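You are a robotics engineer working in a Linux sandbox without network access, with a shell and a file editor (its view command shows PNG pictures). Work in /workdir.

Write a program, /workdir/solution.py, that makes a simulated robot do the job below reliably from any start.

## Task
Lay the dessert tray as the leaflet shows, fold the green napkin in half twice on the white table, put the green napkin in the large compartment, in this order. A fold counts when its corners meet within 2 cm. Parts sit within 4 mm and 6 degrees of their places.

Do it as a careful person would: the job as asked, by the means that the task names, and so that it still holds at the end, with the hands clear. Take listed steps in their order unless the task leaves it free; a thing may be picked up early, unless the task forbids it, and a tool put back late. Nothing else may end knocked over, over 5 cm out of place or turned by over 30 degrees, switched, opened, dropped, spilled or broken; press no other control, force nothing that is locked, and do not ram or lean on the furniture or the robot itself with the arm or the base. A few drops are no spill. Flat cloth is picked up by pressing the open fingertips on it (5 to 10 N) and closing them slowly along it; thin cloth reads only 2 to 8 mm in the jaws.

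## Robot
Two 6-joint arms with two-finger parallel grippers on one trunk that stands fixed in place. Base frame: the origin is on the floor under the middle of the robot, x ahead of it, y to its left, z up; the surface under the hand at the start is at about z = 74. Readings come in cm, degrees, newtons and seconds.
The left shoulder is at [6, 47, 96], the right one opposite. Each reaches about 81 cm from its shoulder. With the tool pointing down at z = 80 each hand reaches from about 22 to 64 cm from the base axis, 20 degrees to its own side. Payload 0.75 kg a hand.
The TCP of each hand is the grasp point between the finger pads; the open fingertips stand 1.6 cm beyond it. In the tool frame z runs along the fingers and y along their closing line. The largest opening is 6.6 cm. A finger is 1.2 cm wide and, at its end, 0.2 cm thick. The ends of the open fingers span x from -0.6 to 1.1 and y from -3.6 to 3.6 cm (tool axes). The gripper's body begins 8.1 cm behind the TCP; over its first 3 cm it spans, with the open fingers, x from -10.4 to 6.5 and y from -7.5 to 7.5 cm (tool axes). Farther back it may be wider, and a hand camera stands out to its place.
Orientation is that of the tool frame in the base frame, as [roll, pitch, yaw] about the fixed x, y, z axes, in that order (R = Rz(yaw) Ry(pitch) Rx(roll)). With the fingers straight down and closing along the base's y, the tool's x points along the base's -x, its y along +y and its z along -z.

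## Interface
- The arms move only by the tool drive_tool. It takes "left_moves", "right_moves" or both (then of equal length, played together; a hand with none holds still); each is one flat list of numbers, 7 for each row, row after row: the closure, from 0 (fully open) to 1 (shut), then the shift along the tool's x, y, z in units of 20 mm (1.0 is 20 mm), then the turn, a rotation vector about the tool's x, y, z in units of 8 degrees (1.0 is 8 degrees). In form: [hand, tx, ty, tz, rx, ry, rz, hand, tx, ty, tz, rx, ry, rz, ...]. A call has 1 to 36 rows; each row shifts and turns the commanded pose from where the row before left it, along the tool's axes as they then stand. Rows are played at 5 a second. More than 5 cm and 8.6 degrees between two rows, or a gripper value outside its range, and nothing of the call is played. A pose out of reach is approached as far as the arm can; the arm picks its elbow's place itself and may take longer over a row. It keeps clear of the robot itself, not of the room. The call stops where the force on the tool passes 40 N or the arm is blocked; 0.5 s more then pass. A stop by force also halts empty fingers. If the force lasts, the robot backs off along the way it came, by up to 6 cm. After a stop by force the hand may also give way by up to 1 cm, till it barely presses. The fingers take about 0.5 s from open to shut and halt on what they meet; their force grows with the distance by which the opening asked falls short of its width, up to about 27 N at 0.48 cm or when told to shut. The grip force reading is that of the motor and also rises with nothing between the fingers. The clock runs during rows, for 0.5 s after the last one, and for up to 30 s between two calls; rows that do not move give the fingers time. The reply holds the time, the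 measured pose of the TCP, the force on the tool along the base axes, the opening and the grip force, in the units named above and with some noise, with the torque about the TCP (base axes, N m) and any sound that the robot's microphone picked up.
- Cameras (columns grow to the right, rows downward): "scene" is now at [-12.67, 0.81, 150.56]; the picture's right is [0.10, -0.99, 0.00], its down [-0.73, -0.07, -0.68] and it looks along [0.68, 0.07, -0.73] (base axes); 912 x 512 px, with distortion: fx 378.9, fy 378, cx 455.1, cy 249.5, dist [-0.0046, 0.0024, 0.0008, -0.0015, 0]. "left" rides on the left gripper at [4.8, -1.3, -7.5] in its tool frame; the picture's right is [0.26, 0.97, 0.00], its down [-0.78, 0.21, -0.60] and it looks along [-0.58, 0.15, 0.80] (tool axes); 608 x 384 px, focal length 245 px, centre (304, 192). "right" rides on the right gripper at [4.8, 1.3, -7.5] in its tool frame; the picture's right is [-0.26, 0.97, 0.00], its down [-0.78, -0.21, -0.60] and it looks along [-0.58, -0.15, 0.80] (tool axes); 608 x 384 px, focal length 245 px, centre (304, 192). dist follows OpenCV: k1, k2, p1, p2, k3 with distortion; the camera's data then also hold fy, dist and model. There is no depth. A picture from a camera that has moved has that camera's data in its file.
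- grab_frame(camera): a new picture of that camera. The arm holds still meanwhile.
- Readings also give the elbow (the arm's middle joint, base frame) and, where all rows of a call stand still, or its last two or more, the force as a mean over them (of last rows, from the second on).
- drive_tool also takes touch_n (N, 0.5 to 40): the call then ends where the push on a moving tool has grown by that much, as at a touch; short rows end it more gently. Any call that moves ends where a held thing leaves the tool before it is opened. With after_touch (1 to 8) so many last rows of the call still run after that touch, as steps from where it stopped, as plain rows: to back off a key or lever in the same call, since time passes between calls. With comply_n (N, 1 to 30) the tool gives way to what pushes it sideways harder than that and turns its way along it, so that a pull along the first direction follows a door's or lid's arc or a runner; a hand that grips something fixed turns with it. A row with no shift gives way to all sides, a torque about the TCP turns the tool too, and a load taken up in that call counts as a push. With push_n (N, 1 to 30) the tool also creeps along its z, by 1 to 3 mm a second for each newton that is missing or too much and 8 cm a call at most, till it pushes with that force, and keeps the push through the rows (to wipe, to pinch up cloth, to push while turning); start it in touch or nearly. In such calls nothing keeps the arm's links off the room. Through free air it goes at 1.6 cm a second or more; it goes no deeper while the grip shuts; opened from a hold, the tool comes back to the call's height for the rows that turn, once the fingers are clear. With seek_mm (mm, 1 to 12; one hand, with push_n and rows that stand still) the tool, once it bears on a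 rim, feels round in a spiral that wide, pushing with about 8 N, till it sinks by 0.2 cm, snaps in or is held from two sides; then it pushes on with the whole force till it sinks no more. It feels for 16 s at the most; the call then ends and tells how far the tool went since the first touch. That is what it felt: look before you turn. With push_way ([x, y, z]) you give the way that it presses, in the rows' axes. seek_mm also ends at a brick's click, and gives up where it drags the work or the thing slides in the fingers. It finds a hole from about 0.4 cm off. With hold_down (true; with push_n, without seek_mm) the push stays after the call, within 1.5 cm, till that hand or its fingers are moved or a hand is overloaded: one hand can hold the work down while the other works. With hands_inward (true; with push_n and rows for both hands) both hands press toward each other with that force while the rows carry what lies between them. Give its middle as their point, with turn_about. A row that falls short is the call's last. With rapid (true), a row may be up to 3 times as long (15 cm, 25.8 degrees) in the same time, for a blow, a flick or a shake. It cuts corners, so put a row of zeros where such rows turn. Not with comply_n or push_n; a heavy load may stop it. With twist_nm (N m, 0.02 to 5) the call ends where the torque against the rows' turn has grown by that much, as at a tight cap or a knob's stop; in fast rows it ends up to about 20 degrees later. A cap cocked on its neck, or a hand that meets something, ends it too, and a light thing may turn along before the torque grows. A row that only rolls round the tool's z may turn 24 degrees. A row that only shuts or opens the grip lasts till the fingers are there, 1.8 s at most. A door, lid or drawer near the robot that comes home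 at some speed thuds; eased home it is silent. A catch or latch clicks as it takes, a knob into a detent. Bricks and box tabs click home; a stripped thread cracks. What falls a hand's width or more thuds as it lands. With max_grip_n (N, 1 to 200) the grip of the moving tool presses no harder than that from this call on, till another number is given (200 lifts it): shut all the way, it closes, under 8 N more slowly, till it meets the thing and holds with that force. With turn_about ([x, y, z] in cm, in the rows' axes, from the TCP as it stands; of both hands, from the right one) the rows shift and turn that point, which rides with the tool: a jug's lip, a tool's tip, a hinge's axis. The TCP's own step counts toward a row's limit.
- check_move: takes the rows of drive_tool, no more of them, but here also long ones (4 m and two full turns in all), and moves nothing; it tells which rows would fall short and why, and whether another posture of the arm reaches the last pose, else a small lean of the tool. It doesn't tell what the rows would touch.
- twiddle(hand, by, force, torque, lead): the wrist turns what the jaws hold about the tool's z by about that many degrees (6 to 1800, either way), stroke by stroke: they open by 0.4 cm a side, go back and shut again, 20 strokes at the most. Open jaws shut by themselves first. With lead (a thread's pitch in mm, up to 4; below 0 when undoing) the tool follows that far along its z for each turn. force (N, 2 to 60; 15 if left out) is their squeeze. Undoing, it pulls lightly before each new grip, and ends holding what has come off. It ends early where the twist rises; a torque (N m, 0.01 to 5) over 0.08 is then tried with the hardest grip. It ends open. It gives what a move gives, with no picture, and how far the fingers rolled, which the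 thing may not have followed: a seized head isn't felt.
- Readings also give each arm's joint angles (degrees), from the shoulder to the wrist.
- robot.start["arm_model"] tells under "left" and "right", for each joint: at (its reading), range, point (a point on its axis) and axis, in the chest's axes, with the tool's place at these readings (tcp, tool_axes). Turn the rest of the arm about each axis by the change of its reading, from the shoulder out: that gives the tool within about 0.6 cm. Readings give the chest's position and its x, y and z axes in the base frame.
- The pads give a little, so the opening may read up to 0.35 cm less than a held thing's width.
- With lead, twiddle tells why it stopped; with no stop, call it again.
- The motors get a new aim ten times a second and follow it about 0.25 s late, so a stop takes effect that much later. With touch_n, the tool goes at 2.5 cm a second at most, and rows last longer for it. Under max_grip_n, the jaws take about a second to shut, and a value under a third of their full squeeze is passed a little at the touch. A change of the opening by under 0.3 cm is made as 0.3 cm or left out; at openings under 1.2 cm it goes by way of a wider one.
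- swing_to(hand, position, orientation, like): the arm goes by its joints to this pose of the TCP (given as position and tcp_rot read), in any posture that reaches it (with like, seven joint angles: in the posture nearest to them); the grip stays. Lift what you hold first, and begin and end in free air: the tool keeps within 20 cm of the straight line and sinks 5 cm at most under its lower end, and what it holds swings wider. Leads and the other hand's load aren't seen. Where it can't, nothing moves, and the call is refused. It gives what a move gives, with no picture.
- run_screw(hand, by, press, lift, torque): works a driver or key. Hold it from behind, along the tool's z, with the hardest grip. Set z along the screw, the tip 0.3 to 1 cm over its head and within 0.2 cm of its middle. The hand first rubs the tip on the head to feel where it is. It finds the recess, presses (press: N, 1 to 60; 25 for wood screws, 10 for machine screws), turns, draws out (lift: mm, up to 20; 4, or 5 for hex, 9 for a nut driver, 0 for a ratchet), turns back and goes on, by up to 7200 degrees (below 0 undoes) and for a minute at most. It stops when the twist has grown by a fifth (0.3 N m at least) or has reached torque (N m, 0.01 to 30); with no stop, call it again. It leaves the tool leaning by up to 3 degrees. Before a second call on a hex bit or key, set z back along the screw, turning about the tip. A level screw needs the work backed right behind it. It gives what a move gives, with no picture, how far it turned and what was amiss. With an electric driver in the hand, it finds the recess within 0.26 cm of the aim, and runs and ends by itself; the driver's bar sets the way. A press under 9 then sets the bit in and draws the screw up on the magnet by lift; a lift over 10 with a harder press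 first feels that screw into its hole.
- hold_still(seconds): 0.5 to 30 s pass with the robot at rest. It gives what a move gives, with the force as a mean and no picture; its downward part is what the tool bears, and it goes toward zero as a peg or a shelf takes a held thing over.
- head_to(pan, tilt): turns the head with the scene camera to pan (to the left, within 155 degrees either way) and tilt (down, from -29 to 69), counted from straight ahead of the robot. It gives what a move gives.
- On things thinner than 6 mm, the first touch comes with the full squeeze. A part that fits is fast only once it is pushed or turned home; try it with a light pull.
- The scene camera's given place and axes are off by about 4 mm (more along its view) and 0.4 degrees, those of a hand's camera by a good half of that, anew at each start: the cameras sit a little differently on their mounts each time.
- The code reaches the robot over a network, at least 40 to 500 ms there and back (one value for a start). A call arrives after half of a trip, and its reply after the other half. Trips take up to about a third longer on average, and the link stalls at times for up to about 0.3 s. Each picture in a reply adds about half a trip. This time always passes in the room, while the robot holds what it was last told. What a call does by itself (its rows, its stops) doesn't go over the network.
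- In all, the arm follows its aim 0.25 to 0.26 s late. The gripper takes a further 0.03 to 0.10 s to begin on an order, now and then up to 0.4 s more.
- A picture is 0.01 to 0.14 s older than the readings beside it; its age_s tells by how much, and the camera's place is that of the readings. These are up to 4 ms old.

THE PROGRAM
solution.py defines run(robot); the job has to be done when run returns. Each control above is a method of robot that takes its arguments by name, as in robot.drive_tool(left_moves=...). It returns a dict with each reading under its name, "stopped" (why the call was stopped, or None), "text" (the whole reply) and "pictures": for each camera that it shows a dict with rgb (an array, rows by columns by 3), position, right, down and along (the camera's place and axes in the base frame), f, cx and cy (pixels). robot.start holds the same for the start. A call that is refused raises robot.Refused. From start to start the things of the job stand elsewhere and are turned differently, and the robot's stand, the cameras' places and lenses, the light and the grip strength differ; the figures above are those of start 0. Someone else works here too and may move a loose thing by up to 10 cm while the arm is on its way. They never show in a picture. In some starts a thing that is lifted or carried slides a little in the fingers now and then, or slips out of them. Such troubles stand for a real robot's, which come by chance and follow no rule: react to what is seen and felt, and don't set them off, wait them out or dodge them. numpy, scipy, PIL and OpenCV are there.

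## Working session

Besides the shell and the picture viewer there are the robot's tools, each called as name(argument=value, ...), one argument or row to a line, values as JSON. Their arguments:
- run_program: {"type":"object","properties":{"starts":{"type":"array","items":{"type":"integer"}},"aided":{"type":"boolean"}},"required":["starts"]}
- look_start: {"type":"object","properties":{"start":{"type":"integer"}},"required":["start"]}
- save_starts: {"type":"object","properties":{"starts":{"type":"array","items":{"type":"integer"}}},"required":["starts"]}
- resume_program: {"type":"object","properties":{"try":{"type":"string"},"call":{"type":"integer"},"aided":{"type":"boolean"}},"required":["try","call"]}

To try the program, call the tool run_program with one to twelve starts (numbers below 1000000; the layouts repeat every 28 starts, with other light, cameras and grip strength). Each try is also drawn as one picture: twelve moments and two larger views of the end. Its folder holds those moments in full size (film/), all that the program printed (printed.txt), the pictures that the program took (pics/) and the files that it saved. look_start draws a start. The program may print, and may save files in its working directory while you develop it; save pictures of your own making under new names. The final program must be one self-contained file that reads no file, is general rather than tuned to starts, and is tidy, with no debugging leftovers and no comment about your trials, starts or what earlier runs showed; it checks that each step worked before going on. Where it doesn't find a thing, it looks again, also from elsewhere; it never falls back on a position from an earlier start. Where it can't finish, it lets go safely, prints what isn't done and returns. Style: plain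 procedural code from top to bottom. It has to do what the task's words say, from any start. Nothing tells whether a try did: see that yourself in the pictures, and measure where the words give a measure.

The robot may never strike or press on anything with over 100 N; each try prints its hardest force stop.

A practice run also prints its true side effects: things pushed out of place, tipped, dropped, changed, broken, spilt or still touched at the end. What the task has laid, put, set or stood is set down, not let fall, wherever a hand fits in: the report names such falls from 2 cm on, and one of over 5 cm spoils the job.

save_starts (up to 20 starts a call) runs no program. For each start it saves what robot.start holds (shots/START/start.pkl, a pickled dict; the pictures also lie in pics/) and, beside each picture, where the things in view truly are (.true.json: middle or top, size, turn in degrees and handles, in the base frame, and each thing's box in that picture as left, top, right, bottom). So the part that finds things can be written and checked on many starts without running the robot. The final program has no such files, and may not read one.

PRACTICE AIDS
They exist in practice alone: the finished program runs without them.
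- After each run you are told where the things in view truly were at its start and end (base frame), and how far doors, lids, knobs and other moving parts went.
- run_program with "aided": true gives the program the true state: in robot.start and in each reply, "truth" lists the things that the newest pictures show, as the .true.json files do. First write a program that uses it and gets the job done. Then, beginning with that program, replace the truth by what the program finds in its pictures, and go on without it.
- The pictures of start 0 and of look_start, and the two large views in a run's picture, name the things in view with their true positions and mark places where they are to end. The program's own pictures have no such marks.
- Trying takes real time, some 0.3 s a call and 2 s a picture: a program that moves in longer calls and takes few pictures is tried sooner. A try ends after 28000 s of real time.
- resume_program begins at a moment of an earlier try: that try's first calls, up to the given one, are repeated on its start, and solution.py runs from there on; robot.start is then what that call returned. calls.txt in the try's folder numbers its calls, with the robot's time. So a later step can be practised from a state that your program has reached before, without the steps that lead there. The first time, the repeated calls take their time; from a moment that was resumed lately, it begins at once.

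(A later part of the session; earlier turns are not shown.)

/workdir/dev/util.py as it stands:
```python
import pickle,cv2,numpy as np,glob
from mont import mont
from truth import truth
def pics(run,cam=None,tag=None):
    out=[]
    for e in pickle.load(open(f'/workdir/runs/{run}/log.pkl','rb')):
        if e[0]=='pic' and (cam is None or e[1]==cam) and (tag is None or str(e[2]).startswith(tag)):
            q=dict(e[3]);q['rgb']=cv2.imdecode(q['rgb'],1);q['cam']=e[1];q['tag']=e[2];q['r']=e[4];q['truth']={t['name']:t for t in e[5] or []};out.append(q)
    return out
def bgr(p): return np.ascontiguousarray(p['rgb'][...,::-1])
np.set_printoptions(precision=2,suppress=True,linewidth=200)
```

```bash
cd /workdir/dev; cat p1_arm.py; cat xc.py; cat x7.py
```

```text
"""Lay the dessert tray, fold the napkin in half twice and put it in the large compartment.

Lengths are in cm and angles in degrees; places are in the base frame unless said otherwise.
"""
import itertools

import cv2
import numpy as np
from scipy import ndimage
from scipy.optimize import least_squares
from scipy.spatial.transform import Rotation

TABLE = 74.0                                    # height of the table top
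TIP = 1.6                                       # fingertips beyond the TCP
OPENING = 6.6
SIDE = {"left": 1, "right": -1}
UP = np.array([0.0, 0.0, 1.0])
FLANGE = np.array([[0.0, 0, 1], [0, 1, 0], [-1, 0, 0]])     # tool axes in the last link
# Usual size of an arm's errors: joint offsets, camera shift and turn, base shift and tilt, link lengths.
ARM_ERRORS = np.array([0.8, 0.3, 0.3, 3, 1.5, 3] + [0.2] * 3 + [0.25] * 3 + [0.4, 0.4, 0.2, 0.35, 0.35, 0.15, 0.15])
NO_ERROR = np.zeros(19)

S = {}                                          # all that is known about the robot and the room


# ---------------------------------------------------------------- geometry

def rot_x(a):
    c, s = np.cos(np.radians(a)), np.sin(np.radians(a))
    return np.array([[1, 0, 0], [0, c, -s], [0, s, c]])


def rot_y(a):
    c, s = np.cos(np.radians(a)), np.sin(np.radians(a))
    return np.array([[c, 0, s], [0, 1, 0], [-s, 0, c]])


def rot_z(a):
    c, s = np.cos(np.radians(a)), np.sin(np.radians(a))
    return np.array([[c, -s, 0], [s, c, 0], [0, 0, 1]])


def rot_vec(v):
    return cv2.Rodrigues(np.radians(np.asarray(v, float)))[0]


def turn_of(R):
    return Rotation.from_matrix(R).as_rotvec(degrees=True)


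def norm(v):
    return np.linalg.norm(v, axis=-1)


def unit(v):
    return v / np.maximum(norm(v), 1e-9)[..., None]


def wrap(a, period=360):
    return (a + period / 2) % period - period / 2


def heading(v):
    return np.degrees(np.arctan2(v[1], v[0]))


def at(place, z):
    return np.array([place[0], place[1], z], float)


# ---------------------------------------------------------------- the arms

def shoulder(hand):
    return np.array([6.0, 47.0 * SIDE[hand], 96.0])


def bearing(hand, place):
    return heading(at(place, 0) - shoulder(hand))


def tool_axes(yaw, lean=0.0, toward=None):
    """Fingers down and camera facing yaw; then the fingers swing by lean, by default toward yaw."""
    toward = yaw if toward is None else toward
    return rot_z(toward) @ rot_y(-lean) @ rot_z(yaw - toward) @ np.diag([-1.0, 1, -1])


def forward(hand, q, error=NO_ERROR):
    """The tool's pose at these joint angles, on an arm that is built with these errors."""
    q = q + error[:6]
    upper = rot_x(error[15]) @ rot_y(error[16]) @ rot_z(q[0]) @ rot_y(q[1])
    fore = upper @ rot_y(q[2] - 90)
    R = fore @ rot_x(q[3]) @ rot_y(q[4]) @ rot_x(q[5]) @ FLANGE
    wrist = shoulder(hand) + error[12:15] + upper @ [6, 0, 30 + error[17]] + (30 + error[18]) * fore[:, 0]
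    return wrist + 20 * R[:, 2], R


def inverse(hand, p, R):
    """Joint angles for a pose; beyond the reach, those of the stretched arm."""
    wrist = p - 20 * R[:, 2] - shoulder(hand)
    upper, crank = np.hypot(30, 6), np.degrees(np.arctan2(6, 30))
    d = np.clip(norm(wrist), 5, upper + 29.999)
    rise = np.degrees(np.arcsin(wrist[2] / norm(wrist)))
    a = np.degrees(np.arccos((upper ** 2 + d * d - 900) / (2 * upper * d)))
    b = np.degrees(np.arccos((900 + d * d - upper ** 2) / (60 * d)))
    M = (rot_z(heading(wrist)) @ rot_y(b - rise)).T @ R @ FLANGE.T
    last = np.degrees([np.arctan2(M[1, 0], -M[2, 0]), np.arccos(np.clip(M[0, 0], -1, 1)),
                       np.arctan2(M[0, 1], M[0, 2])])
    return np.array([heading(wrist), 90 - rise - a - crank, a + b + crank, *last])


def ease(hand, p, R):
    """Degrees left to the nearest joint limit or stretched posture; below 0 the pose is unusable."""
    q = inverse(hand, p, R)
    return min(67.5 - q[1], q[1] + 70, q[2] - 44, 165 - q[2], 120 - abs(q[3]),
               q[4] - 10, 120 - q[4], 168 - abs(q[5]))


def read_joints(hand):
    R = Rotation.from_euler("xyz", S["reply"][hand + "_tcp_rot"], degrees=True).as_matrix()
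    return inverse(hand, np.array(S["reply"][hand + "_position"], float), R)


def tcp(hand):
    """The true pose of the tool: the readings, corrected by the errors that the calibration found."""
    return forward(hand, read_joints(hand), S["error"][hand])


def joints_for(hand, p, R):
    """What the joints read when the tool truly has this pose."""
    plain = inverse(hand, p, R)
    q = plain - S["error"][hand][:6]
    return q + plain - inverse(hand, *forward(hand, q, S["error"][hand]))


def width(hand):
    return S["reply"][hand + "_gripper_width"]


def drive(rows, **options):
    """Play rows for one or both hands; returns why the robot stopped, or None."""
    for first in range(0, len(next(iter(rows.values()))), 36):
        moves = {hand + "_moves": [float(v) for row in rows[hand][first:first + 36] for v in row]
                 for hand in rows}
        S["reply"] = S["robot"].drive_tool(**moves, **options)
        if S["reply"]["stopped"]:
            for hand in rows:
                S["lead"][hand] = np.zeros(6)
            return S["reply"]["stopped"]
    return None


def command_for(q, lead):
    """The command under which the soft joints rest at q, each having last moved in the sense of lead."""
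    fore = np.sin(np.radians(q[1] + q[2]))
    load = 0.37 * np.sin(np.radians(q[1] + 11)) + 0.36 * fore
    friction = np.array([0.13, 0.52 + 0.9 * load, 0.35, 0.12, 0.15, 0.18])
    return q + lead * friction - np.array([0, 1.9 * load, 0.4 * fore, 0, 0, 0])


def follow(paths, rest=0, spread=1, **options):
    """Take each hand through its list of poses, with at least spread rows from one to the next."""
    commands = {}
    for hand, poses in paths.items():
        q, lead = read_joints(hand), S["lead"][hand]
        commands[hand] = [command_for(q, lead)]
        for p, R in poses:
            goal = joints_for(hand, p, R)
            moving = abs(goal - q) > [0.05, 0.07, 0.08, 0.15, 0.15, 0.3]
            lead, q = np.where(moving, np.sign(goal - q), lead), np.where(moving, goal, q)
            commands[hand].append(command_for(q, lead))
        S["lead"][hand] = lead
    rows = {hand: [] for hand in paths}
    for k in range(len(next(iter(paths.values())))):
        for pieces in itertools.count(spread):
            new = {}
            for hand in paths:
                poses = [forward(hand, q) for q in np.linspace(*commands[hand][k:k + 2], pieces + 1)]
                new[hand] = [np.r_[S["closure"][hand], R0.T @ (p1 - p0) / 2, turn_of(R0.T @ R1) / 8]
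                             for (p0, R0), (p1, R1) in zip(poses, poses[1:])]
            if all(norm(row[1:4]) < 2.45 and norm(row[4:]) < 1.06 for hand in new for row in new[hand]):
                break
        for hand in paths:
            rows[hand] += new[hand]
    for hand in paths:
        rows[hand] += [[S["closure"][hand], 0, 0, 0, 0, 0, 0]] * rest
    return drive(rows, **options)


def move(goals, step=3.0, rest=0, **options):
    """Take each hand along straight lines through its waypoints, in step with the other hand."""
    paths = {hand: [tcp(hand)] for hand in goals}
    for k in range(len(next(iter(goals.values())))):
        legs = {hand: (goals[hand][k][0] - paths[hand][-1][0],
                       turn_of(paths[hand][-1][1].T @ goals[hand][k][1])) for hand in goals}
        n = int(np.ceil(max(max(norm(shift) / step, norm(turn) / 7.5, 0.5) for shift, turn in legs.values())))
        for hand, (shift, turn) in legs.items():
            p, R = paths[hand][-1]
            paths[hand] += [(p + shift * i / n, R @ rot_vec(turn * i / n)) for i in range(1, n + 1)]
    return follow({hand: path[1:] for hand, path in paths.items()}, rest, **options)


def settle(hand, goal, axis=None, point=(0, 0, 0), within=0.06, press=0.65):
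    """Creep a point of the tool forward along the axis onto the goal, or till it bears on something.

    Sideways it is steered by the wrist alone, whose joints stick the least. Returns how far it stays short.
    """
    asked, first = 0.0, None
    for _ in range(16):
        p, R = tcp(hand)
        ahead = R[:, 2] if axis is None else axis
        x, y, short = np.linalg.solve(np.column_stack([R[:, 0], R[:, 1], ahead]), goal - p - R @ point)
        first = short if first is None else first
        strain, aside = asked - (first - short), np.hypot(x, y)
        if strain > (press if short > 0.22 else 0.3) or short < 0.08 and aside < within:
            break
        step = np.clip(short, 0, 0.3) * (aside < max(2 * within, 0.3 * short))
        x, y = np.array([x, y]) * min(0.85, 0.4 / max(aside, 0.1))
        asked += step
        if drive({hand: [np.r_[S["closure"][hand], (step * ahead @ R + [x, y, 0]) / 2, np.degrees([-y, x, 0]) / 160]]}):
            return short
    if strain > 0.25:
        drive({hand: [np.r_[S["closure"][hand], (0.15 - strain) * ahead @ R / 2, 0, 0, 0]]})
    return short


def way(hand, p, R, count=4):
    """Waypoints to a pose, along which the wrist rolls the way round that its joint allows."""
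    p0, R0 = tcp(hand)
    roll0, roll1 = inverse(hand, p0, R0)[5], inverse(hand, p, R)[5]
    swing = turn_of((R0 @ rot_z(-roll0)).T @ R @ rot_z(-roll1))
    return [(p0 + t * (p - p0), R0 @ rot_z(-roll0) @ rot_vec(t * swing) @ rot_z(roll0 + t * (roll1 - roll0)))
            for t in np.arange(1, count + 1) / count]


def set_jaws(hands, opening, steps=1, **options):
    rows = {}
    for hand in hands:
        closures = np.linspace(S["closure"][hand], np.clip(1 - opening / OPENING, 0, 1), steps + 1)[1:]
        rows[hand] = [[c, 0, 0, 0, 0, 0, 0] for c in closures]
        S["closure"][hand] = closures[-1]
    return drive(rows, **options)


def park(*hands):
    """Lift the hands and take them to their own sides, out of the scene camera's view of the work."""
    goals = {}
    for hand in hands:
        p, R = tcp(hand)
        home = np.array([27.0, 67.0 * SIDE[hand], 100.0])
        if norm(p - home) > 3:
            goals[hand] = [(at(q, max(q[2], 95.0)), Q) for q, Q in [(p, R)] + way(hand, home, tool_axes(0))]
    if goals:
        move(goals, step=4.0)
import pickle,glob,os,time
START=int(os.getcwd().split('start')[-1].split('_')[0]) if 'start' in os.getcwd() else 0
def restore(robot):
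    f=f"/workdir/dev/ck/{START}_{robot.start['t']:.1f}.pkl"
    if os.path.exists(f): st=pickle.load(open(f,'rb'))
    else:
        fs=glob.glob(f"/workdir/dev/ck/{START}_*.pkl");f=min(fs,key=lambda f:abs(float(f.split('_')[-1][:-4])-robot.start['t']));print('nearest',f,robot.start['t']);st=pickle.load(open(f,'rb'))
    S.update(st);S.update(robot=robot,reply=robot.start)
def ck(tag):
    if "/tmp/" in os.getcwd(): return
    r=S['robot'].hold_still(seconds=0.5);S['reply']=r
    pickle.dump({a:b for a,b in S.items() if a not in('robot','reply')},open(f"/workdir/dev/ck/{START}_{r['t']:.1f}.pkl",'wb'));note('CHECKPOINT',tag,r['t'])
def snapshot(tag,*cams):
    L.tag=tag
    for c in cams or ['scene']: S['robot'].grab_frame(camera=c)
    L.tag='';t=L.truth[NAPKIN];note(tag,'open',t['lies_open'],'top',t['top_z'],np.array(t['own_corners']).round(1).tolist(),'w',width('left'),width('right'),'real',round(time.time()-L.t0))
    return np.array(t['own_corners'])
def quick_start(robot):
    begin(robot);S.update(pickle.load(open(f'/workdir/dev/cal/{START}.pkl','rb')))
    overview();T=L.truth;S['tray']=np.r_[T[TRAY]['centre'][:2],T[TRAY]['yaw']]
    for k,n in list(enumerate([GLASS,JUG,LID,CHERRY,MACARON,SPOON]))*2:
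        if k==0 and S['reply']['t']>8: overview()
        t=T[n];part=PARTS[n]
        if t["centre"][1]<(-20 if k<2 else -14) or t["centre"][1]>60 or on_tray(np.array(t["centre"])): continue
        pose=standing(at(t['centre'],TABLE),t['yaw']);o=[]
        for hand in SIDE:
            for lean in(0,20,40,55,-20,-40):
                for turn in ((0,180) if n==SPOON else range(0,360,20)):
                    p,R=grasp_pose(n,pose,lean,turn);e=ease(hand,p,R);o.append((abs(lean)/20+4*np.exp(-e/10)+1000*(e<0),hand,p,R))
        c,hand,p,R=min(o,key=lambda c:c[0])
        park(*[h for h in SIDE if h!=hand])
        g=from_tray([(-7,0.5,-7,7.4,7.4,0)[k],(-8.5,-8.5,-15,-15,-8.5,-15)[k],0.8]) if hand=='right' else np.array([62-5*k,82,74.3])
        g=g+(p[2]-TABLE)*UP;Q=rot_z(bearing(hand,g)-bearing(hand,p))@R
        S['closure'][hand]=0.0
        move({hand:[(at(tcp(hand)[0],max(88,tcp(hand)[0][2])),tcp(hand)[1])]+[within_reach(hand,at(q,max(88,q[2])),Z) for q,Z in way(hand,p-7*R[:,2],R)]+[(p,R)]},step=4.5)
        grip(hand,20)
        move({hand:[within_reach(hand,at(p,88),R),within_reach(hand,at(g,88),Q),within_reach(hand,g,Q)]},step=4.5)
        set_jaws([hand],OPENING)
        if hand=='left': t['centre'][1]=80
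    set_jaws(list(SIDE),OPENING,max_grip_n=200)
    note('cleared',S['reply']['t'],time.time()-L.t0)
def rect(cloth):
    m,s,a=cv2.minAreaRect(MAP_XY[cloth].astype(np.float32));k=round(a/90);return np.array(m),np.array(s[::-1] if k%2 else s),a-90*k
def gaps(tag):
    park(*SIDE);C=snapshot(tag);note('GAPS',tag,np.array([norm(C[i]-C[j]) for i,j in((0,1),(1,2),(2,3),(3,0),(0,2),(1,3))]).round(1));ck(tag);return C
def corners(cam='scene'):
    S['robot'].grab_frame(camera=cam);return np.array(L.truth[NAPKIN]['own_corners'])
def rel(tag,inward):
    L.tag=tag;C=corners();L.tag='';D=(C-(fingertips('right')+fingertips('left'))/2*[1,1,0])@rot_z(inward);note(tag,' along',D[:,0].round(1),'aside',D[:,1].round(1),'z',(D[:,2]-TABLE).round(1),width('left'),width('right'),hands_apart())
def second():
    pic=look('scene');cloth=cloth_map(pic);m,s,a=rect(cloth);note('rect',m,s,a)
    line=stripe(pic,cloth,m,a);spots=[line[abs(norm(line-line[0])-d).argmin()] for d in(2.0,13.0)]
    ok=fold_along(cloth,spots,11.3,np.array([min(S['edge']+27,54,S['far']-4),S['lane']+4]),[55,65],-1,24)
    gaps('fold2');return ok
def main(robot):
    quick_start(robot);S.update(twist={});find_room();note('lane',S['lane'],S['far'])
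    cloth,line=spread_out();ck('spread')
    spots=[line[abs(norm(line-tip)-1.5).argmin()] for tip in line[[0,-1]]];x=max(35,S['edge']+5)
    ok=fold_along(cloth,spots,30.0,np.array([x,S['lane']+10]),[90,100],1,min(25,S['far']-x))
    gaps('fold1')
    if ok: second()
```

```bash
cd /workdir/dev; cat p2_see.py; cat sv2.py pv.py top.py devrun.py
```

```text
# ---------------------------------------------------------------- pictures

# A finger's two outline edges, from its tip backward: tool x, distance from the gripping face, tool z.
FINGER_EDGES = np.array([[[0.854, 0.174, 1.6], [1.457, 1.478, -1.4]],
                         [[-0.102, -0.007, 1.6], [-1.161, 0.284, -1.4]]])


def given_axes(shot):
    u, _, v = np.linalg.svd(np.column_stack([shot["right"], shot["down"], shot["along"]]))
    return u @ v


def prepare(camera, shot):
    """A picture without distortion and colour cast, in which the table's brightness is about 1."""
    lens = np.array([[shot["f"], 0, shot["cx"] - 0.5], [0, shot.get("fy", shot["f"]), shot["cy"] - 0.5],
                     [0, 0, 1]])
    rgb = np.asarray(shot["rgb"], np.float32)
    if shot.get("dist") is not None:
        maps = cv2.initUndistortRectifyMap(lens, np.array(shot["dist"], float), None, lens,
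                                           rgb.shape[1::-1], cv2.CV_32FC1)
        rgb = np.clip(cv2.remap(rgb, *maps, cv2.INTER_CUBIC, borderMode=cv2.BORDER_REPLICATE), 0, 255)
    rgb = cv2.GaussianBlur(rgb, (0, 0), 0.7)
    some = rgb[::4, ::4].reshape(-1, 3)
    pale = some[(some.min(1) > 0.62 * some.max(1)) & (some[:, 1] > 80) & (some.max(1) < 250)]
    if len(pale) > 300:
        S["white"][camera] = np.median(pale[pale[:, 1] >= np.median(pale[:, 1])], axis=0)
    rgb = rgb / S["white"][camera]
    red, green, blue = np.moveaxis(np.log(rgb + 0.06), 2, 0)
    pic = {"camera": camera, "lens": lens, "rgb": rgb, "light": rgb @ np.float32([0.3, 0.6, 0.1]),
           "warm": red - blue, "rosy": red + blue - 2 * green, "green": green - np.maximum(red, blue - 0.1),
           "given": (np.array(shot["position"], float), given_axes(shot))}
    pic["vivid"], pic["hue"] = cv2.cartToPolar(pic["warm"], pic["rosy"], angleInDegrees=True)
    pic["wood"] = ((pic["warm"] > 0.2) & (green - blue > 0.07) & (pic["light"] < 0.45 + pic["warm"])).astype(np.float32)
    pic["fingers"] = np.zeros(rgb.shape[:2], np.float32)
    if camera in SIDE:
        offset, turn = S["mount"][camera]
        R = pic["given"][1] @ turn.T
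        pic["joints"], pic["gap"] = inverse(camera, pic["given"][0] - R @ offset, R), width(camera)
        for side in (-1, 1):
            (a, a2), (b, b2) = project(pic, finger_edges(pic, side), mount(camera, S["error"][camera]))
            wedge = np.int32([a + 900 * unit(a2 - a), a, b, b + 900 * unit(b2 - b)])
            cv2.fillPoly(pic["fingers"], [wedge], 1.0)
            cv2.line(pic["fingers"], np.int32(a + 165 * unit(a2 - a)).tolist(), wedge[0].tolist(), 1.0, 60)
        pic["fingers"] = cv2.dilate(pic["fingers"], np.ones((5, 5)))
    pic["eye"] = eye(pic, S["error"][camera])
    return pic


def look(camera):
    return prepare(camera, S["robot"].grab_frame(camera=camera)["pictures"][camera])


def mount(hand, error):
    """A hand camera's true place and axes in its tool frame."""
    offset, turn = S["mount"][hand]
    return offset + error[6:9], rot_vec(error[9:12]) @ turn


def eye(pic, error):
    """The true place and axes of the camera that took the picture."""
    if pic["camera"] not in SIDE:
        return pic["given"][0] + error[:3], rot_vec(error[3:]) @ pic["given"][1]
    p, R = forward(pic["camera"], pic["joints"] + error[:6])
    offset, turn = mount(pic["camera"], error)
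    return p + R @ offset, R @ turn


def project(pic, points, view=None):
    place, axes = pic["eye"] if view is None else view
    q = (points - place) @ axes @ pic["lens"].T
    return np.where(q[..., 2:] > 0.5, q[..., :2] / np.maximum(q[..., 2:], 0.5), -1e4)


def on_level(pic, pixels, z, view=None):
    """Where the rays through the pixels reach the height z."""
    place, axes = pic["eye"] if view is None else view
    pixels = np.asarray(pixels, float)
    rays = np.concatenate([pixels, np.ones_like(pixels[..., :1])], -1) @ (axes @ np.linalg.inv(pic["lens"])).T
    return place + rays * (z - place[2]) / np.minimum(rays[..., 2:], -1e-3)


def sample(layer, pixels, outside=0.0):
    return ndimage.map_coordinates(layer, [pixels[..., 1], pixels[..., 0]], order=1, cval=outside)


def across(pic, points, along, outward, view=None):
    """Pixels of points on an edge, the edge's outward normals there and the pixels to a cm outward."""
    pixels = project(pic, points, view)
    run = unit(project(pic, points + 0.05 * along, view) - pixels)
    normals = np.stack([run[:, 1], -run[:, 0]], 1)
    scale = np.sum((project(pic, points + 0.05 * outward, view) - pixels) * normals, 1) / 0.05
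    return pixels, normals * np.sign(scale)[:, None], abs(scale)


def snap(pixels, normals, reach, response, least):
    """Shift each pixel along its normal to where response(pixels) peaks; also which of them found one."""
    steps = np.arange(-reach, reach + 0.1, 0.5)
    values = response(pixels[:, None] + steps[:, None] * normals[:, None])
    best, each = values.argmax(1), np.arange(len(pixels))
    k = np.clip(best, 1, len(steps) - 2)
    before, peak, after = values[each, k - 1], values[each, k], values[each, k + 1]
    shift = steps[k] + np.clip(0.25 * (before - after) / np.minimum(before + after - 2 * peak, -1e-6), -1, 1)
    return pixels + shift[:, None] * normals, (k == best) & (peak > least)


def finger_edges(pic, side):
    return (FINGER_EDGES + [0, pic["gap"] / 2, 0]) * [1, side, 1]


def match_fingers(pics, reach=18):
    """Points on the fingers' edges (tool frame), with the pixels and normals at which they are seen."""
    pic, light = pics[0], np.mean([p["light"] for p in pics], axis=0)
    points, along, outward = [], [], []
    for side in (-1, 1):
        edges = finger_edges(pic, side)
        for edge, other in (edges, edges[::-1]):
            for t in np.linspace(0.1, 0.9, 6):
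                points.append(edge[0] + t * (edge[1] - edge[0]))
                along.append(edge[1] - edge[0])
                outward.append(edge[1] - other[1])
    view = mount(pic["camera"], S["error"][pic["camera"]])
    pixels, normals, _ = across(pic, np.array(points), np.array(along), np.array(outward), view)
    n = normals[:, None]
    pixels, ok = snap(pixels, normals, reach,
                      lambda q: (sample(light, q + n) - sample(light, q - n))
                      * (sample(light, q - 3 * n) < 0.5), 0.06)
    return np.array(points)[ok], pixels[ok], normals[ok]


# ---------------------------------------------------------------- the tray

TRAY_HALF = np.array([11.3, 18.5])
TRAY_FLOOR = 0.6
RINGS = [(-7.0, 3.0, 1.2, 0.4), (0.5, 2.405, 1.2, 0.4), (7.4, 2.117, 0.9, 0.2)]      # u, radius, top, width
RING_ROW = -8.52
COMPARTMENT = np.array([0.0, 7.2, TRAY_FLOOR])
RIM_TOP, RIM_FOOT = -1, -2


def tray_outline():
    """Points on the tray's ridges and outer edges (tray frame), their normals and each ridge's width."""
    rows = []
    for u, radius, top, wide in RINGS:
        for a in np.arange(0, 360, 12):
            rows.append([*([u, RING_ROW, top] + radius * rot_z(a)[:, 0]), *rot_z(a)[:, 0], wide])
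    lines = [((-9.5, -3.785, 1.87), (9.5, -3.785, 1.87), (0, 1, 0), 0.6, 20)]
    for s in (-1, 1):
        v = -15.01 + 2.05 * s
        lines.append(((-6, v, 0.89), (6, v, 0.89), (0, 1, 0), 0.25, 14))
        lines.append(((6.94 * s, -16.4, 0.89), (6.94 * s, -13.6, 0.89), (1, 0, 0), 0.25, 5))
        for kind, z, inset in ((RIM_TOP, 1.74, 0.0), (RIM_FOOT, 0.2, 0.17)):
            u, v = s * (TRAY_HALF - inset)
            lines.append(((u, -16.5, z), (u, 16.5, z), (s, 0, 0), kind, 28))
            lines.append(((-9.3, v, z), (9.3, v, z), (0, s, 0), kind, 16))
    for a, b, normal, kind, count in lines:
        rows += [[*point, *normal, kind] for point in np.linspace(a, b, count)]
    rows = np.array(rows, float)
    return rows[:, :3], rows[:, 3:6], rows[:, 6]


TRAY_POINTS, TRAY_NORMALS, TRAY_KINDS = tray_outline()


def from_tray(points, tray=None):
    tray = S["tray"] if tray is None else tray
    return np.asarray(points, float) @ rot_z(tray[2]).T + at(tray, TABLE)


def in_tray(points):
    return (np.asarray(points, float) - at(S["tray"], TABLE)) @ rot_z(S["tray"][2])


def match_tray(pic, view, tray, reach):
    """The tray's points that the picture shows, with the pixels and normals at which it shows them."""
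    points, outward = from_tray(TRAY_POINTS, tray), TRAY_NORMALS @ rot_z(tray[2]).T
    pixels, normals, scale = across(pic, points, np.cross(outward, UP), outward, view)
    facing = np.sum((view[0] - points) * outward, 1) / (view[0][2] - TABLE)
    shown = (TRAY_KINDS > 0) | np.where(TRAY_KINDS == RIM_TOP, facing < 0, facing > 0.25)
    light, wood, n = pic["light"], pic["wood"], normals[:, None]
    crest = np.clip(0.3 * TRAY_KINDS * scale, 0, 5)[:, None, None] * n
    flank = np.clip(0.5 * TRAY_KINDS * scale + 1.2, 1.5, 8)[:, None, None] * n

    def response(q):
        a, b = (sample(light, q + s * crest) - sample(light, q + s * flank) for s in (-1, 1))
        ridge = (np.minimum(a, b) / 2 + (a + b) / 4) / (sample(light, q) + 0.03)
        ridge *= sample(wood, q + flank) * sample(wood, q - flank)
        rim = (sample(light, q + n) - sample(light, q - n)) * 0.5
        rim *= sample(wood, q - 4 * n) * (1 - sample(wood, q + 4 * n, 1))
        return np.where(TRAY_KINDS[:, None] > 0, ridge, rim) * (sample(pic["fingers"], q, 1) == 0)

    pixels, ok = snap(pixels, normals, reach, response, 0.03)
    return TRAY_POINTS[ok & shown], pixels[ok & shown], normals[ok & shown]


def misfit(pic, view, points, pixels, normals):
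    return np.sum((project(pic, points, view) - pixels) * normals, 1)


def tamed(residuals, scale):
    """Residuals whose squares grow only slowly beyond scale, so that wrong matches count little."""
    return np.sign(residuals) * scale * np.sqrt(np.log1p((residuals / scale) ** 2))


def fit_tray(pic, tray, reaches, slack=(1e-3, 1e-3), view=None):
    """Fit the tray's place and turn; the camera may give way by slack (cm, degrees)."""
    place, axes = pic["eye"] if view is None else view
    x = np.zeros(9)
    spread = np.repeat([3.0, *slack], 3)

    def view_of(x):
        return place + x[3:6], rot_vec(x[6:]) @ axes

    for reach in reaches:
        points, pixels, normals = match_tray(pic, view_of(x), tray + x[:3], reach)

        def residuals(x):
            off = misfit(pic, view_of(x), from_tray(points, tray + x[:3]), pixels, normals)
            return np.r_[tamed(off, reach / 5), x / spread]

        fit = least_squares(residuals, x, max_nfev=15)
        x = fit.x
    good = abs(fit.fun[:-9]) < reach / 4
    return tray + x[:3], view_of(x), (points[good], pixels[good], normals[good])


CELL = 0.25                                     # cm to a cell of the maps of the table
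MAP_ORIGIN = np.array([15.0, -75.0])
MAP_XY = MAP_ORIGIN + CELL * np.stack(np.mgrid[:340, :620], -1)


def from_above(pic, layer, z, outside=0.0):
    """A layer of the picture as a map of the level z; rows run along x, columns along y."""
    return sample(layer.astype(np.float32), project(pic, np.dstack([MAP_XY, np.full(MAP_XY.shape[:2], z)])),
                  outside)


def find_tray(pic):
    """Search the scene picture for the tray; None if it is not seen."""
    wood = ndimage.binary_opening(from_above(pic, pic["wood"], TABLE + 1) > 0.5, iterations=2)
    labels, count = ndimage.label(ndimage.binary_fill_holes(wood))
    fits = []
    for k in 1 + np.flatnonzero(np.bincount(labels.ravel(), minlength=count + 1)[1:] * CELL ** 2 > 350):
        middle, size, turn = cv2.minAreaRect(MAP_XY[labels == k].astype(np.float32))
        if abs(np.sort(size) - 2 * TRAY_HALF - 1).max() < 4:
            for half_turn in (0, 180):
                guess = np.array([*middle, wrap(turn + half_turn + 90 * (size[0] > size[1]))])
                tray, _, matches = fit_tray(pic, guess, (6, 4, 2.5), (0.1, 0.1))
                fits.append((len(matches[0]), list(tray)))
    return np.array(max(fits)[1]) if fits and max(fits)[0] > 60 else None


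def sight_tray(pic):
    """Match the tray in a hand camera's picture whose axes may be off by several degrees."""
    grid = np.stack(np.mgrid[4:pic["light"].shape[1]:8, 4:pic["light"].shape[0]:8], -1).reshape(-1, 2)
    grid = grid[sample(pic["fingers"], grid) == 0]
    wood, (place, axes) = sample(pic["wood"], grid) > 0.5, pic["eye"]

    def overlap(turn):
        seen = in_tray(on_level(pic, grid, TABLE + 1, (place, axes @ rot_vec(turn))))
        return np.sum((abs(seen[:, :2]) < TRAY_HALF + 0.2).all(1) == wood)

    turn = max(itertools.product(range(-8, 9, 2), range(-8, 9, 2), range(-6, 7, 3)), key=overlap)
    return fit_tray(pic, S["tray"], (14, 10, 7, 5, 3, 2.5), (0.5, 3), (place, axes @ rot_vec(turn)))[2]
"""sv2.py tags first count runs...: one row of small scene crops per run"""
from util import *
import sys
tags=sys.argv[1].split(',');a,n=int(sys.argv[2]),int(sys.argv[3]);ims=[];w=min(1900//n,420);h=w*3//4
for pat in sys.argv[4:]:
  for d in sorted(glob.glob(f'/workdir/runs/{pat}*')):
    run=d.split('/')[-1]
    P=[p for p in pics(run) if p['cam']=='scene' and any(str(p['tag']).startswith(t) for t in tags)]
    P=P[a:][:n]
    row=[cv2.putText(cv2.resize(bgr(p)[180:390,270:550],(w,h),interpolation=cv2.INTER_CUBIC),f"{run[9:]}:{p['n']} {p['tag']}",(3,14),0,.5,(0,255,255),2) for p in P]
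    ims+=row+[np.zeros((h,w,3),np.uint8)]*(n-len(row))
mont(ims,n,'a.png')
"""pv.py run n n run n..: raw pictures"""
from util import *
import sys
ims=[]
for a in sys.argv[1:]:
    if '_' in a: run=a;P={p['n']:p for p in pics(a)};continue
    for p in ([P[min(k for k in P if k>=int(a))]] if a.isdigit() else [p for p in P.values() if str(p['tag']).startswith(a)]):
        im=bgr(p)
        if p['cam']=='scene': im=cv2.resize(im[140:380,230:610],(608,384),interpolation=cv2.INTER_CUBIC)
        ims.append(cv2.putText(im,f"{run[9:]}:{p['n']} {p['cam'][0]} {p['tag']}",(5,18),0,.6,(0,255,255),2))
n=len(ims)
if n>6: ims=[cv2.resize(i,(456,288),interpolation=cv2.INTER_AREA) for i in ims]
mont(ims,4 if n>6 else 3 if n!=4 else 2,'a.png')
"""top.py run n n run n..: rectified top views (x up, y left), 10 px/cm, truth corners in red"""
from off import *
import sys
def topview(raw,k=10,half=23,centre=None):
    q=prep(raw,True);C=np.array(raw['truth'][NAPKIN]['own_corners']) if NAPKIN in raw['truth'] else None
    m=centre if centre is not None else (np.array(raw['truth'][NAPKIN]['centre'][:2]) if C is not None else MAP_XY[cloth_map(q)].mean(0))
    u=np.arange(half,-half,-1/k);P=np.stack([*np.meshgrid(m[0]+u,m[1]+u,indexing='ij'),np.full((len(u),)*2,74.2)],-1)
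    px=project(q,P).astype(np.float32);im=cv2.remap(np.uint8(np.clip(q['rgb'][...,::-1]*220,0,255)),px[...,0],px[...,1],cv2.INTER_CUBIC)
    to=lambda p:(int(round((half-p[1]+m[1])*k)),int(round((half-p[0]+m[0])*k)))
    if C is not None:
        for i,c in enumerate(C): c2=on_level(q,project(q,c),74.2);cv2.circle(im,to(c2),3,(0,0,255),1);cv2.putText(im,str(i),to(c2),0,.5,(0,0,255),1)
    return cv2.putText(im,f"{raw['n']} {raw['tag']}",(3,15),0,.55,(255,0,0),2),to,q
if __name__=='__main__':
    ims=[]
    for a in sys.argv[1:]:
        if '_' in a: P={p['n']:p for p in pics(a)};continue
        ims.append(topview(P[min(k for k in P if k>=int(a))])[0])
    mont(ims,min(4,len(ims)),'a.png')
"""dev-only wrapper: logs every call"""
import pickle,time,cv2,sys,traceback,numpy as np
np.set_printoptions(precision=2,suppress=True,linewidth=220)
class Logged:
    def __init__(s,robot):
        s.robot=robot;s.start=robot.start;s.Refused=robot.Refused;s.log=[];s.last=robot.start;s.t0=time.time();s.truth={};s.n=0;s.S={};s.tag=''
        s.truth.update({t['name']:t for t in robot.start.get('truth') or []})
    def __getattr__(s,name):
        def call(**k):
            r=getattr(s.robot,name)(**k);s.n+=1
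            s.truth.update({t['name']:t for t in r.get('truth') or []})
            who='>'.join(f.name for f in traceback.extract_stack()[-5:-1])
            if name=='grab_frame':
                q=dict(r['pictures'][k['camera']]);q['rgb']=cv2.imencode('.png',q['rgb'])[1];q['n']=s.n;q['who']=who
                q['S']=pickle.dumps({a:b for a,b in s.S.items() if a not in('robot','reply')})
                s.log.append(('pic',k['camera'],s.tag,q,{a:b for a,b in s.last.items() if a!='pictures'},list(s.truth.values())))
            else:
                if 'left_position' in r: s.last=r
                s.log.append((name,k,who,{a:b for a,b in r.items() if a!='pictures'},s.n))
                if r.get('stopped') and 'touch_n' not in k: print('  STOP',s.n,who,r['stopped'][:150])
            return r
        return call
    def save(s):
        pickle.dump(s.log,open('log.pkl','wb'));print('real',round(time.time()-s.t0))
def load(*parts):
    g={}
    g['note']=lambda *a:print(getattr(g.get('L'),'n',''),*[round(float(x),2) if isinstance(x,(float,np.floating)) else x for x in a])
    for p in parts: exec(compile(open(f'/workdir/dev/{p}.py').read(),p+'.py','exec'),g)
    return g
def go(robot,parts,main):
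    g=load(*parts);L=Logged(robot);L.S=g['S'];g['L']=L
    out=sys.stdout;sys.stdout=open('out.txt','w',buffering=1)
    try: g[main](L)
    except Exception: traceback.print_exc(file=sys.stdout);print(traceback.format_exc()[-120:],file=out)
    finally: L.save();sys.stdout=out
```

```bash
cd /workdir/dev; for s in 0 3 12 23 4; do echo "== $s"; grep -E "STATE|STRIPE|FOLD|GAPS|along|aim|rect" ../runs/030_start$s/out.txt | cut -c1-190; done
```

```text
== 0
46 STATE [] 0.24 [([40.0, 24.0], 62), ([47.0, 21.0], 99), ([54.0, 21.0], 81), ([54.0, 32.0], 131), ([43.0, 45.0], 83)]
56 STATE ['left'] 0.33 [([33.0, 1.0], 100)]
69 STATE ['left', 'right'] 0.35 [([39.0, 10.0], 116), ([40.0, 15.0], 124)]
88 STATE [] 0.79 [([32.0, -12.0], 92), ([56.0, -8.0], 149), ([57.0, 22.0], 68), ([28.0, 19.0], 98)]
88 STRIPE 31.39 0.67 [16.5  11.25 16.25 13.5 ] 97.7
89 FOLD 5.52 [47.54 -8.87 43.54 19.27] 28.42 98.1 0.0 [[19, 19, 39], [19, 19, 39]]
92 aim right [47.54 -8.87 74.13] 0.0
92 aim left [43.54 19.27 74.07] -0.0
93 fpre  along [ 16.4  -4.2 -10.2  16.2] aside [ 16.3  14.5 -15.  -16.4] z [0.4 1.7 0.2 0.7] 5.4 5.37 28.99
104 fheld  along [14.  -3.  -7.2 13.8] aside [ 16.7  14.7 -16.1 -16.2] z [0.5 1.5 0.1 0.6] 0.21 0.24 28.41
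106 fhang  along [-0.   1.3  2.3  0.5] aside [-16.6 -17.   15.8  15.9] z [2.8 3.  3.1 2.4] 0.21 0.24 29.72
108 fdown  along [14.5 15.5 14.8 15.1] aside [-16.8 -16.8  16.3  16.4] z [0.1 0.1 0.5 0.1] 0.21 0.24 30.07
111 ffree  along [18.5 19.3 18.7 19. ] aside [-16.6 -16.7  16.4  16.5] z [0.1 0.1 0.5 0.1] 1.98 2.04 30.0
113 GAPS fold1 [ 0.8 33.1  0.5 33.1 33.  33.2]
115 rect [42.06  4.65] [16.44 33.38] 2.41
115 FOLD 37.03 [36.66  4.76 47.7   4.64] 11.05 -0.6 155.0 [[0, 19, -9], [0, 18, 9]]
118 aim right [36.66  4.76 74.35] 0.0
118 aim left [47.7   4.39 74.13] -0.25
119 fpre  along [-17.  -17.1  16.   16.1] aside [-8.  -8.8 -7.9 -8.2] z [0.1 0.1 0.5 0.1] 5.4 5.46 11.86
130 fheld  along [-15.2 -15.1  12.1  13.7] aside [ -7.5  -7.8 -10.1  -9.5] z [0.1 0.2 0.4 0.1] 0.24 0.18 11.26
132 fhang  along [-0.3 -2.   1.5  0.3] aside [-6.7 -6.1 -7.  -6.2] z [2.5 2.6 3.6 2.5] 0.21 0.18 11.08
134 fdown  along [13.  12.  12.5 13.4] aside [-7.2 -7.1 -7.5 -6.3] z [0.2 0.1 0.5 0.1] 0.21 0.18 10.82
137 ffree  along [13.5 12.4 12.8 13.9] aside [-7.1 -7.  -7.6 -6.3] z [0.2 0.1 0.5 0.2] 2.01 2.04 16.37
139 GAPS fold2 [1.  0.8 1.7 0.9 0.9 1.6]
== 3
46 STATE [] 0.25 [([43.0, 9.0], 118), ([49.0, 4.0], 102), ([58.0, 7.0], 119), ([61.0, 14.0], 126), ([52.0, 28.0], 90)]
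56 STATE ['left'] 0.36 [([30.0, 1.0], 101), ([49.0, 6.0], 91)]
68 STATE [] 0.37 [([29.0, 2.0], 65), ([48.0, 5.0], 99), ([47.0, 36.0], 48), ([30.0, 16.0], 125)]
78 STATE ['left'] 0.41 [([30.0, 3.0], 77), ([49.0, 7.0], 90)]
90 STATE ['left', 'right'] 0.34 [([44.0, 12.0], 106)]
109 STATE [] 0.67 [([32.0, -5.0], 94), ([56.0, -8.0], 115), ([61.0, 21.0], 75), ([39.0, 23.0], 92)]
109 STRIPE 28.98 1.42 [16.75 10.25 13.5   8.75] 81.07
127 STATE [] 0.79 [([31.0, -7.0], 84), ([61.0, -9.0], 65), ([60.0, 24.0], 94), ([34.0, 25.0], 102)]
127 STRIPE 32.18 0.36 [16.25 13.   15.75 11.  ] 86.03
128 FOLD 8.52 [47.42 -5.84 49.47 23.28] 29.2 85.97 0.0 [[29, 19, 39], [27, 19, 39]]
131 aim right [47.42 -5.84 74.19] -0.0
131 aim left [49.47 23.28 74.07] -0.0
132 fpre  along [-9.5 15.9 15.2 -5.3] aside [ 16.5  16.7 -15.7 -14.3] z [0.4 0.2 1.2 0.3] 5.4 5.37 30.21
153 fheld  along [-7.  13.3 11.4 -3. ] aside [ 17.1  16.5 -16.  -14.2] z [0.1 0.3 1.2 0.4] 0.19 1.05 29.49
155 fhang  along [ 0.6 -0.8  0.7  3.9] aside [-16.5 -16.5  16.3  15.4] z [2.3 3.3 4.9 4.2] 0.19 1.05 29.94
157 fdown  along [14.7 13.7 11.6 14.3] aside [-16.6 -15.8  16.9  16.1] z [0.1 0.1 0.1 1.4] 0.19 1.05 29.91
160 ffree  along [18.3 17.2 15.3 17.9] aside [-16.6 -15.7  16.9  16.1] z [0.1 0.1 0.1 1.4] 2.0 1.97 30.07
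162 GAPS fold1 [ 1.4 32.7  3.  32.7 33.6 31.8]
164 rect [41.52  4.59] [17.44 33.72] 2.58
164 FOLD 45.14 [35.23  4.92 46.29  4.56] 11.06 -1.9 155.0 [[0, 9, -19], [0, 18, 0]]
167 aim right [35.23  4.83 74.3 ] -0.09
167 aim left [46.29  4.56 74.07] 0.0
168 fpre  along [-16.8 -15.9  16.6  15.9] aside [-9.9 -8.8 -5.8 -8.4] z [0.1 0.1 0.1 1.4] 5.4 5.37 12.15
180 fheld  along [-14.9 -14.8  13.9  13. ] aside [-9.1 -6.9 -4.7 -7.2] z [0.1 0.1 0.1 1.4] 0.24 0.19 10.69
182 fhang  along [-1.9  0.   1.8  2.4] aside [-8.6 -5.7 -0.3 -3.6] z [2.2 1.5 2.7 3.8] 0.24 0.19 10.95
184 fdown  along [11.8 13.6 12.7 12. ] aside [-10.3  -6.8  -0.6  -4.5] z [0.1 0.2 0.4 1.5] 0.24 0.19 11.17
187 ffree  along [10.7 12.6 11.8 11. ] aside [-10.9  -7.2  -1.1  -4.9] z [0.1 0.2 0.4 1.5] 2.02 2.0 15.65
189 GAPS fold2 [4.1 6.2 4.  6.2 9.8 3.1]
== 12
29 STATE [] 0.24 [([38.0, 19.0], 108), ([42.0, 12.0], 83), ([53.0, 35.0], 91)]
39 STATE ['left'] 0.27 [([27.0, 1.0], 63), ([37.0, 7.0], 110), ([43.0, 16.0], 103), ([26.0, 12.0], 146)]
51 STATE ['left', 'right'] 0.31 [([42.0, 14.0], 85), ([45.0, 6.0], 130)]
70 STATE [] 0.59 [([31.0, 13.0], 94), ([40.0, -12.0], 90), ([57.0, -12.0], 74), ([60.0, -6.0], 147), ([57.0, 20.0], 94), ([55.0, 20.0], 110)]
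88 STATE [] 0.68 [([28.0, -4.0], 97), ([57.0, -5.0], 104), ([58.0, -2.0], 78), ([57.0, 22.0], 81), ([29.0, 23.0], 96)]
88 STRIPE 26.9 0.97 [16.   14.5  16.25 11.75] 88.93
106 STATE [] 0.75 [([30.0, -13.0], 76), ([59.0, -9.0], 94), ([59.0, 17.0], 89), ([32.0, 19.0], 91)]
106 STRIPE 28.92 0.74 [16.25 11.75 16.25 11.75] 86.98
124 STATE [] 0.81 [([29.0, -4.0], 141), ([32.0, -7.0], 132), ([57.0, -7.0], 86), ([57.0, 26.0], 79), ([29.0, 24.0], 91)]
124 STRIPE 32.11 0.48 [16.  12.5 16.  12. ] 91.34
125 FOLD 7.45 [45.18 -5.85 44.5  23.28] 29.13 91.33 0.0 [[29, 29, 39], [28, 29, 39]]
128 aim right [44.93 -5.85 74.13] 0.25
128 aim left [44.5  23.28 74.  ] -0.0
129 fpre  along [-6.7 14.8 15.7 -7.1] aside [ 16.7  15.6 -15.7 -16. ] z [0.2 2.  0.1 0.2] 5.39 5.37 29.99
144 fheld  along [-6.8 10.3 14.2 -4.6] aside [ 16.7  16.3 -14.7 -15.8] z [0.2 2.  0.1 0.2] 0.2 0.18 29.59
146 fhang  along [3.3 0.5 0.3 2.2] aside [-16.3 -16.9  14.4  16.4] z [1.4 5.1 2.4 2.8] 0.2 0.18 29.65
148 fdown  along [17.2 13.7 14.6 15. ] aside [-16.3 -17.6  14.9  17. ] z [0.4 0.1 0.1 0.1] 0.2 0.18 29.93
151 ffree  along [21.3 17.8 18.7 19.1] aside [-16.  -17.3  15.2  17.3] z [0.4 0.1 0.1 0.1] 1.98 1.96 30.34
153 GAPS fold1 [ 3.7 32.5  2.1 33.4 31.3 34.6]
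155 rect [42.87  4.37] [17.25 33.75] 0.0
155 FOLD 37.94 [37.11  4.16 48.14  4.87] 11.05 3.69 155.0 [[0, 18, -9], [0, 18, 9]]
158 aim right [37.11  4.13 74.35] -0.03
158 aim left [48.14  4.88 74.13] 0.0
159 fpre  along [-17.1 -18.2  14.2  16.3] aside [-9.1 -5.5 -8.5 -9.1] z [0.4 0.1 0.1 0.1] 5.39 5.37 10.93
170 fheld  along [-14.9 -17.6  13.9  14.8] aside [-9.  -4.1 -6.8 -7.6] z [0.4 0.1 0.1 0.1] 0.18 0.18 11.07
172 fhang  along [-2.8 -6.   4.6  0.2] aside [-7.   6.6  4.  -5.4] z [2.6 0.1 0.1 1.9] 0.18 0.15 10.68
174 fdown  along [11.9 11.9 20.  13.9] aside [-8.8  8.4  6.6 -6.5] z [0.1 0.  0.1 0.1] 0.18 0.18 10.44
177 ffree  along [12.4 12.3 20.3 14.5] aside [-8.8  8.4  6.6 -6.4] z [0.1 0.1 0.1 0.1] 1.96 2.02 16.84
179 GAPS fold2 [17.2  8.2 14.3  3.2 17.3 14.9]
== 23
40 STATE [] 0.2 [([46.0, 25.0], 93), ([47.0, 19.0], 133), ([47.0, 11.0], 100), ([50.0, 9.0], 110), ([59.0, 23.0], 148), ([57.0, 29.0], 146), ([55.0, 32.0], 111), ([48.0, 32.0], 90)]
50 STATE ['left'] 0.26 [([29.0, 6.0], 87)]
63 STATE ['left', 'right'] 0.27 [([45.0, 9.0], 90)]
81 STATE [] 0.53 [([40.0, -10.0], 125), ([54.0, -12.0], 132), ([62.0, -6.0], 75), ([57.0, 15.0], 79), ([29.0, 10.0], 79)]
91 STATE ['left'] 0.47 [([31.0, 0.0], 137), ([35.0, -4.0], 93), ([24.0, 16.0], 130)]
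103 STATE ['left', 'right'] 0.41 [([37.0, 12.0], 90)]
122 STATE [] 0.76 [([34.0, -14.0], 89), ([56.0, -11.0], 109), ([59.0, -6.0], 136), ([57.0, 21.0], 77), ([27.0, 18.0], 74)]
122 STRIPE 30.61 1.2 [16.75 10.5  16.   13.  ] 100.35
140 STATE [] 0.86 [([27.0, -8.0], 83), ([54.0, -7.0], 122), ([56.0, 25.0], 85), ([27.0, 24.0], 92)]
140 STRIPE 32.35 0.25 [16.5  12.75 16.5  13.25] 90.0
141 FOLD 7.05 [42.91 -5.85 42.91 23.52] 29.37 90.0 0.0 [[29, 29, 39], [28, 29, 39]]
144 aim right [43.16 -5.85 74.13] -0.25
144 aim left [42.91 23.52 74.  ] -0.0
145 fpre  along [ -8.6 -10.3  16.1  15.4] aside [ 15.6 -17.  -16.4  16.7] z [0.6 0.4 0.1 0.1] 5.4 5.36 29.8
154 fheld  along [-6.  -9.8 13.1 14.1] aside [ 16.  -16.1 -17.3  16.3] z [0.6 0.4 0.1 0.1] 0.18 0.18 29.65
156 fhang  along [3.7 1.9 1.6 0.7] aside [-16.9  15.6  17.4 -16. ] z [3.4 0.6 3.6 2.5] 0.18 0.18 29.51
158 fdown  along [14.8 16.8 13.2 14.7] aside [-17.4  15.4  17.3 -16.2] z [0.4 0.1 0.2 0.1] 0.18 0.18 30.1
161 ffree  along [18.7 20.9 17.2 18.7] aside [-16.9  15.9  17.7 -15.7] z [0.4 0.1 0.2 0.1] 2.02 1.98 30.07
163 GAPS fold1 [32.9  4.1 33.4  1.2 34.6 31.7]
165 rect [42.2  4.4] [16.46 33.8 ] -3.78
165 FOLD 40.35 [37.92  4.5  48.9   3.45] 11.03 -5.43 155.0 [[0, 19, -9], [0, 18, 9]]
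168 aim right [37.89  4.16 74.35] -0.34
168 aim left [48.9   3.45 74.13] 0.0
169 fpre  along [-16.3  16.5  18.  -15.1] aside [-8.4 -7.4 -3.6 -8.3] z [0.4 0.1 0.2 0.1] 5.4 5.36 11.67
184 fheld  along [-12.2  14.3  16.7 -12. ] aside [-9.5 -6.2 -2.  -9.1] z [0.3 0.1 0.3 0.1] 0.22 0.22 10.79
186 fhang  along [-1.5  2.2  3.2 -4.1] aside [-6.  -4.2  3.6  1. ] z [2.6 2.7 0.1 0.1] 0.22 0.22 11.26
188 fdown  along [12.9 14.2 18.3 12.7] aside [-6.2 -4.3  4.7  1.1] z [0.1 0.1 0.9 0.1] 0.22 0.22 11.19
191 ffree  along [13.  14.4 18.6 12.9] aside [-6.4 -4.5  4.4  0.9] z [0.1 0.1 1.  0.1] 2.02 2.02 16.54
193 GAPS fold2 [ 2.3  9.9  6.7  7.3 12.2  5.6]
== 4
56 STATE [] 0.21 [([49.0, 37.0], 101), ([59.0, 21.0], 108), ([68.0, 22.0], 90), ([69.0, 32.0], 119), ([55.0, 43.0], 82)]
66 STATE ['left'] 0.3 [([36.0, 8.0], 127), ([43.0, 3.0], 95), ([56.0, 21.0], 125), ([36.0, 13.0], 134)]
79 STATE ['left', 'right'] 0.36 [([44.0, 13.0], 98)]
98 STATE [] 0.72 [([34.0, -7.0], 94), ([59.0, -7.0], 120), ([61.0, -3.0], 126), ([60.0, 1.0], 149), ([63.0, 22.0], 82), ([35.0, 25.0], 93)]
98 STRIPE 27.43 2.89 [17.25 10.5  16.5  12.75] 93.11
115 STATE [] 0.81 [([34.0, -4.0], 84), ([61.0, -5.0], 87), ([63.0, 29.0], 81), ([34.0, 28.0], 95)]
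115 STRIPE 31.11 0.49 [16.25 11.5  16.5  12.75] 89.89
133 STATE [] 0.82 [([35.0, -5.0], 89), ([61.0, -5.0], 122), ([62.0, 28.0], 89), ([35.0, 28.0], 85)]
133 STRIPE 31.11 0.0 [16.5  12.25 16.5  11.5 ] 90.0
150 STATE [] 0.82 [([36.0, -5.0], 86), ([62.0, -4.0], 91), ([62.0, 29.0], 104), ([35.0, 28.0], 95)]
150 STRIPE 31.36 0.54 [16.25 11.5  16.5  12.25] 90.83
151 FOLD 11.62 [51.2  -1.81 50.9  26.57] 28.38 90.61 0.0 [[19, 19, 39], [25, 19, 39]]
156 GAPS fold1 [33.5 23.  33.3 24.  41.  40.7]
```

```bash
cd /workdir/dev; python sv2.py state 0 8 030_start0 030_start3 030_start12 030_start23 030_start4; cp a.png b.png; python sv2.py state 0 8 030_start2_ 030_start7 030_start13; ls ../runs | tail -12
```

```text
026_start3
027_start3
028_start3
029_start3
030_start0
030_start12
030_start13
030_start2
030_start23
030_start3
030_start4
030_start7
```

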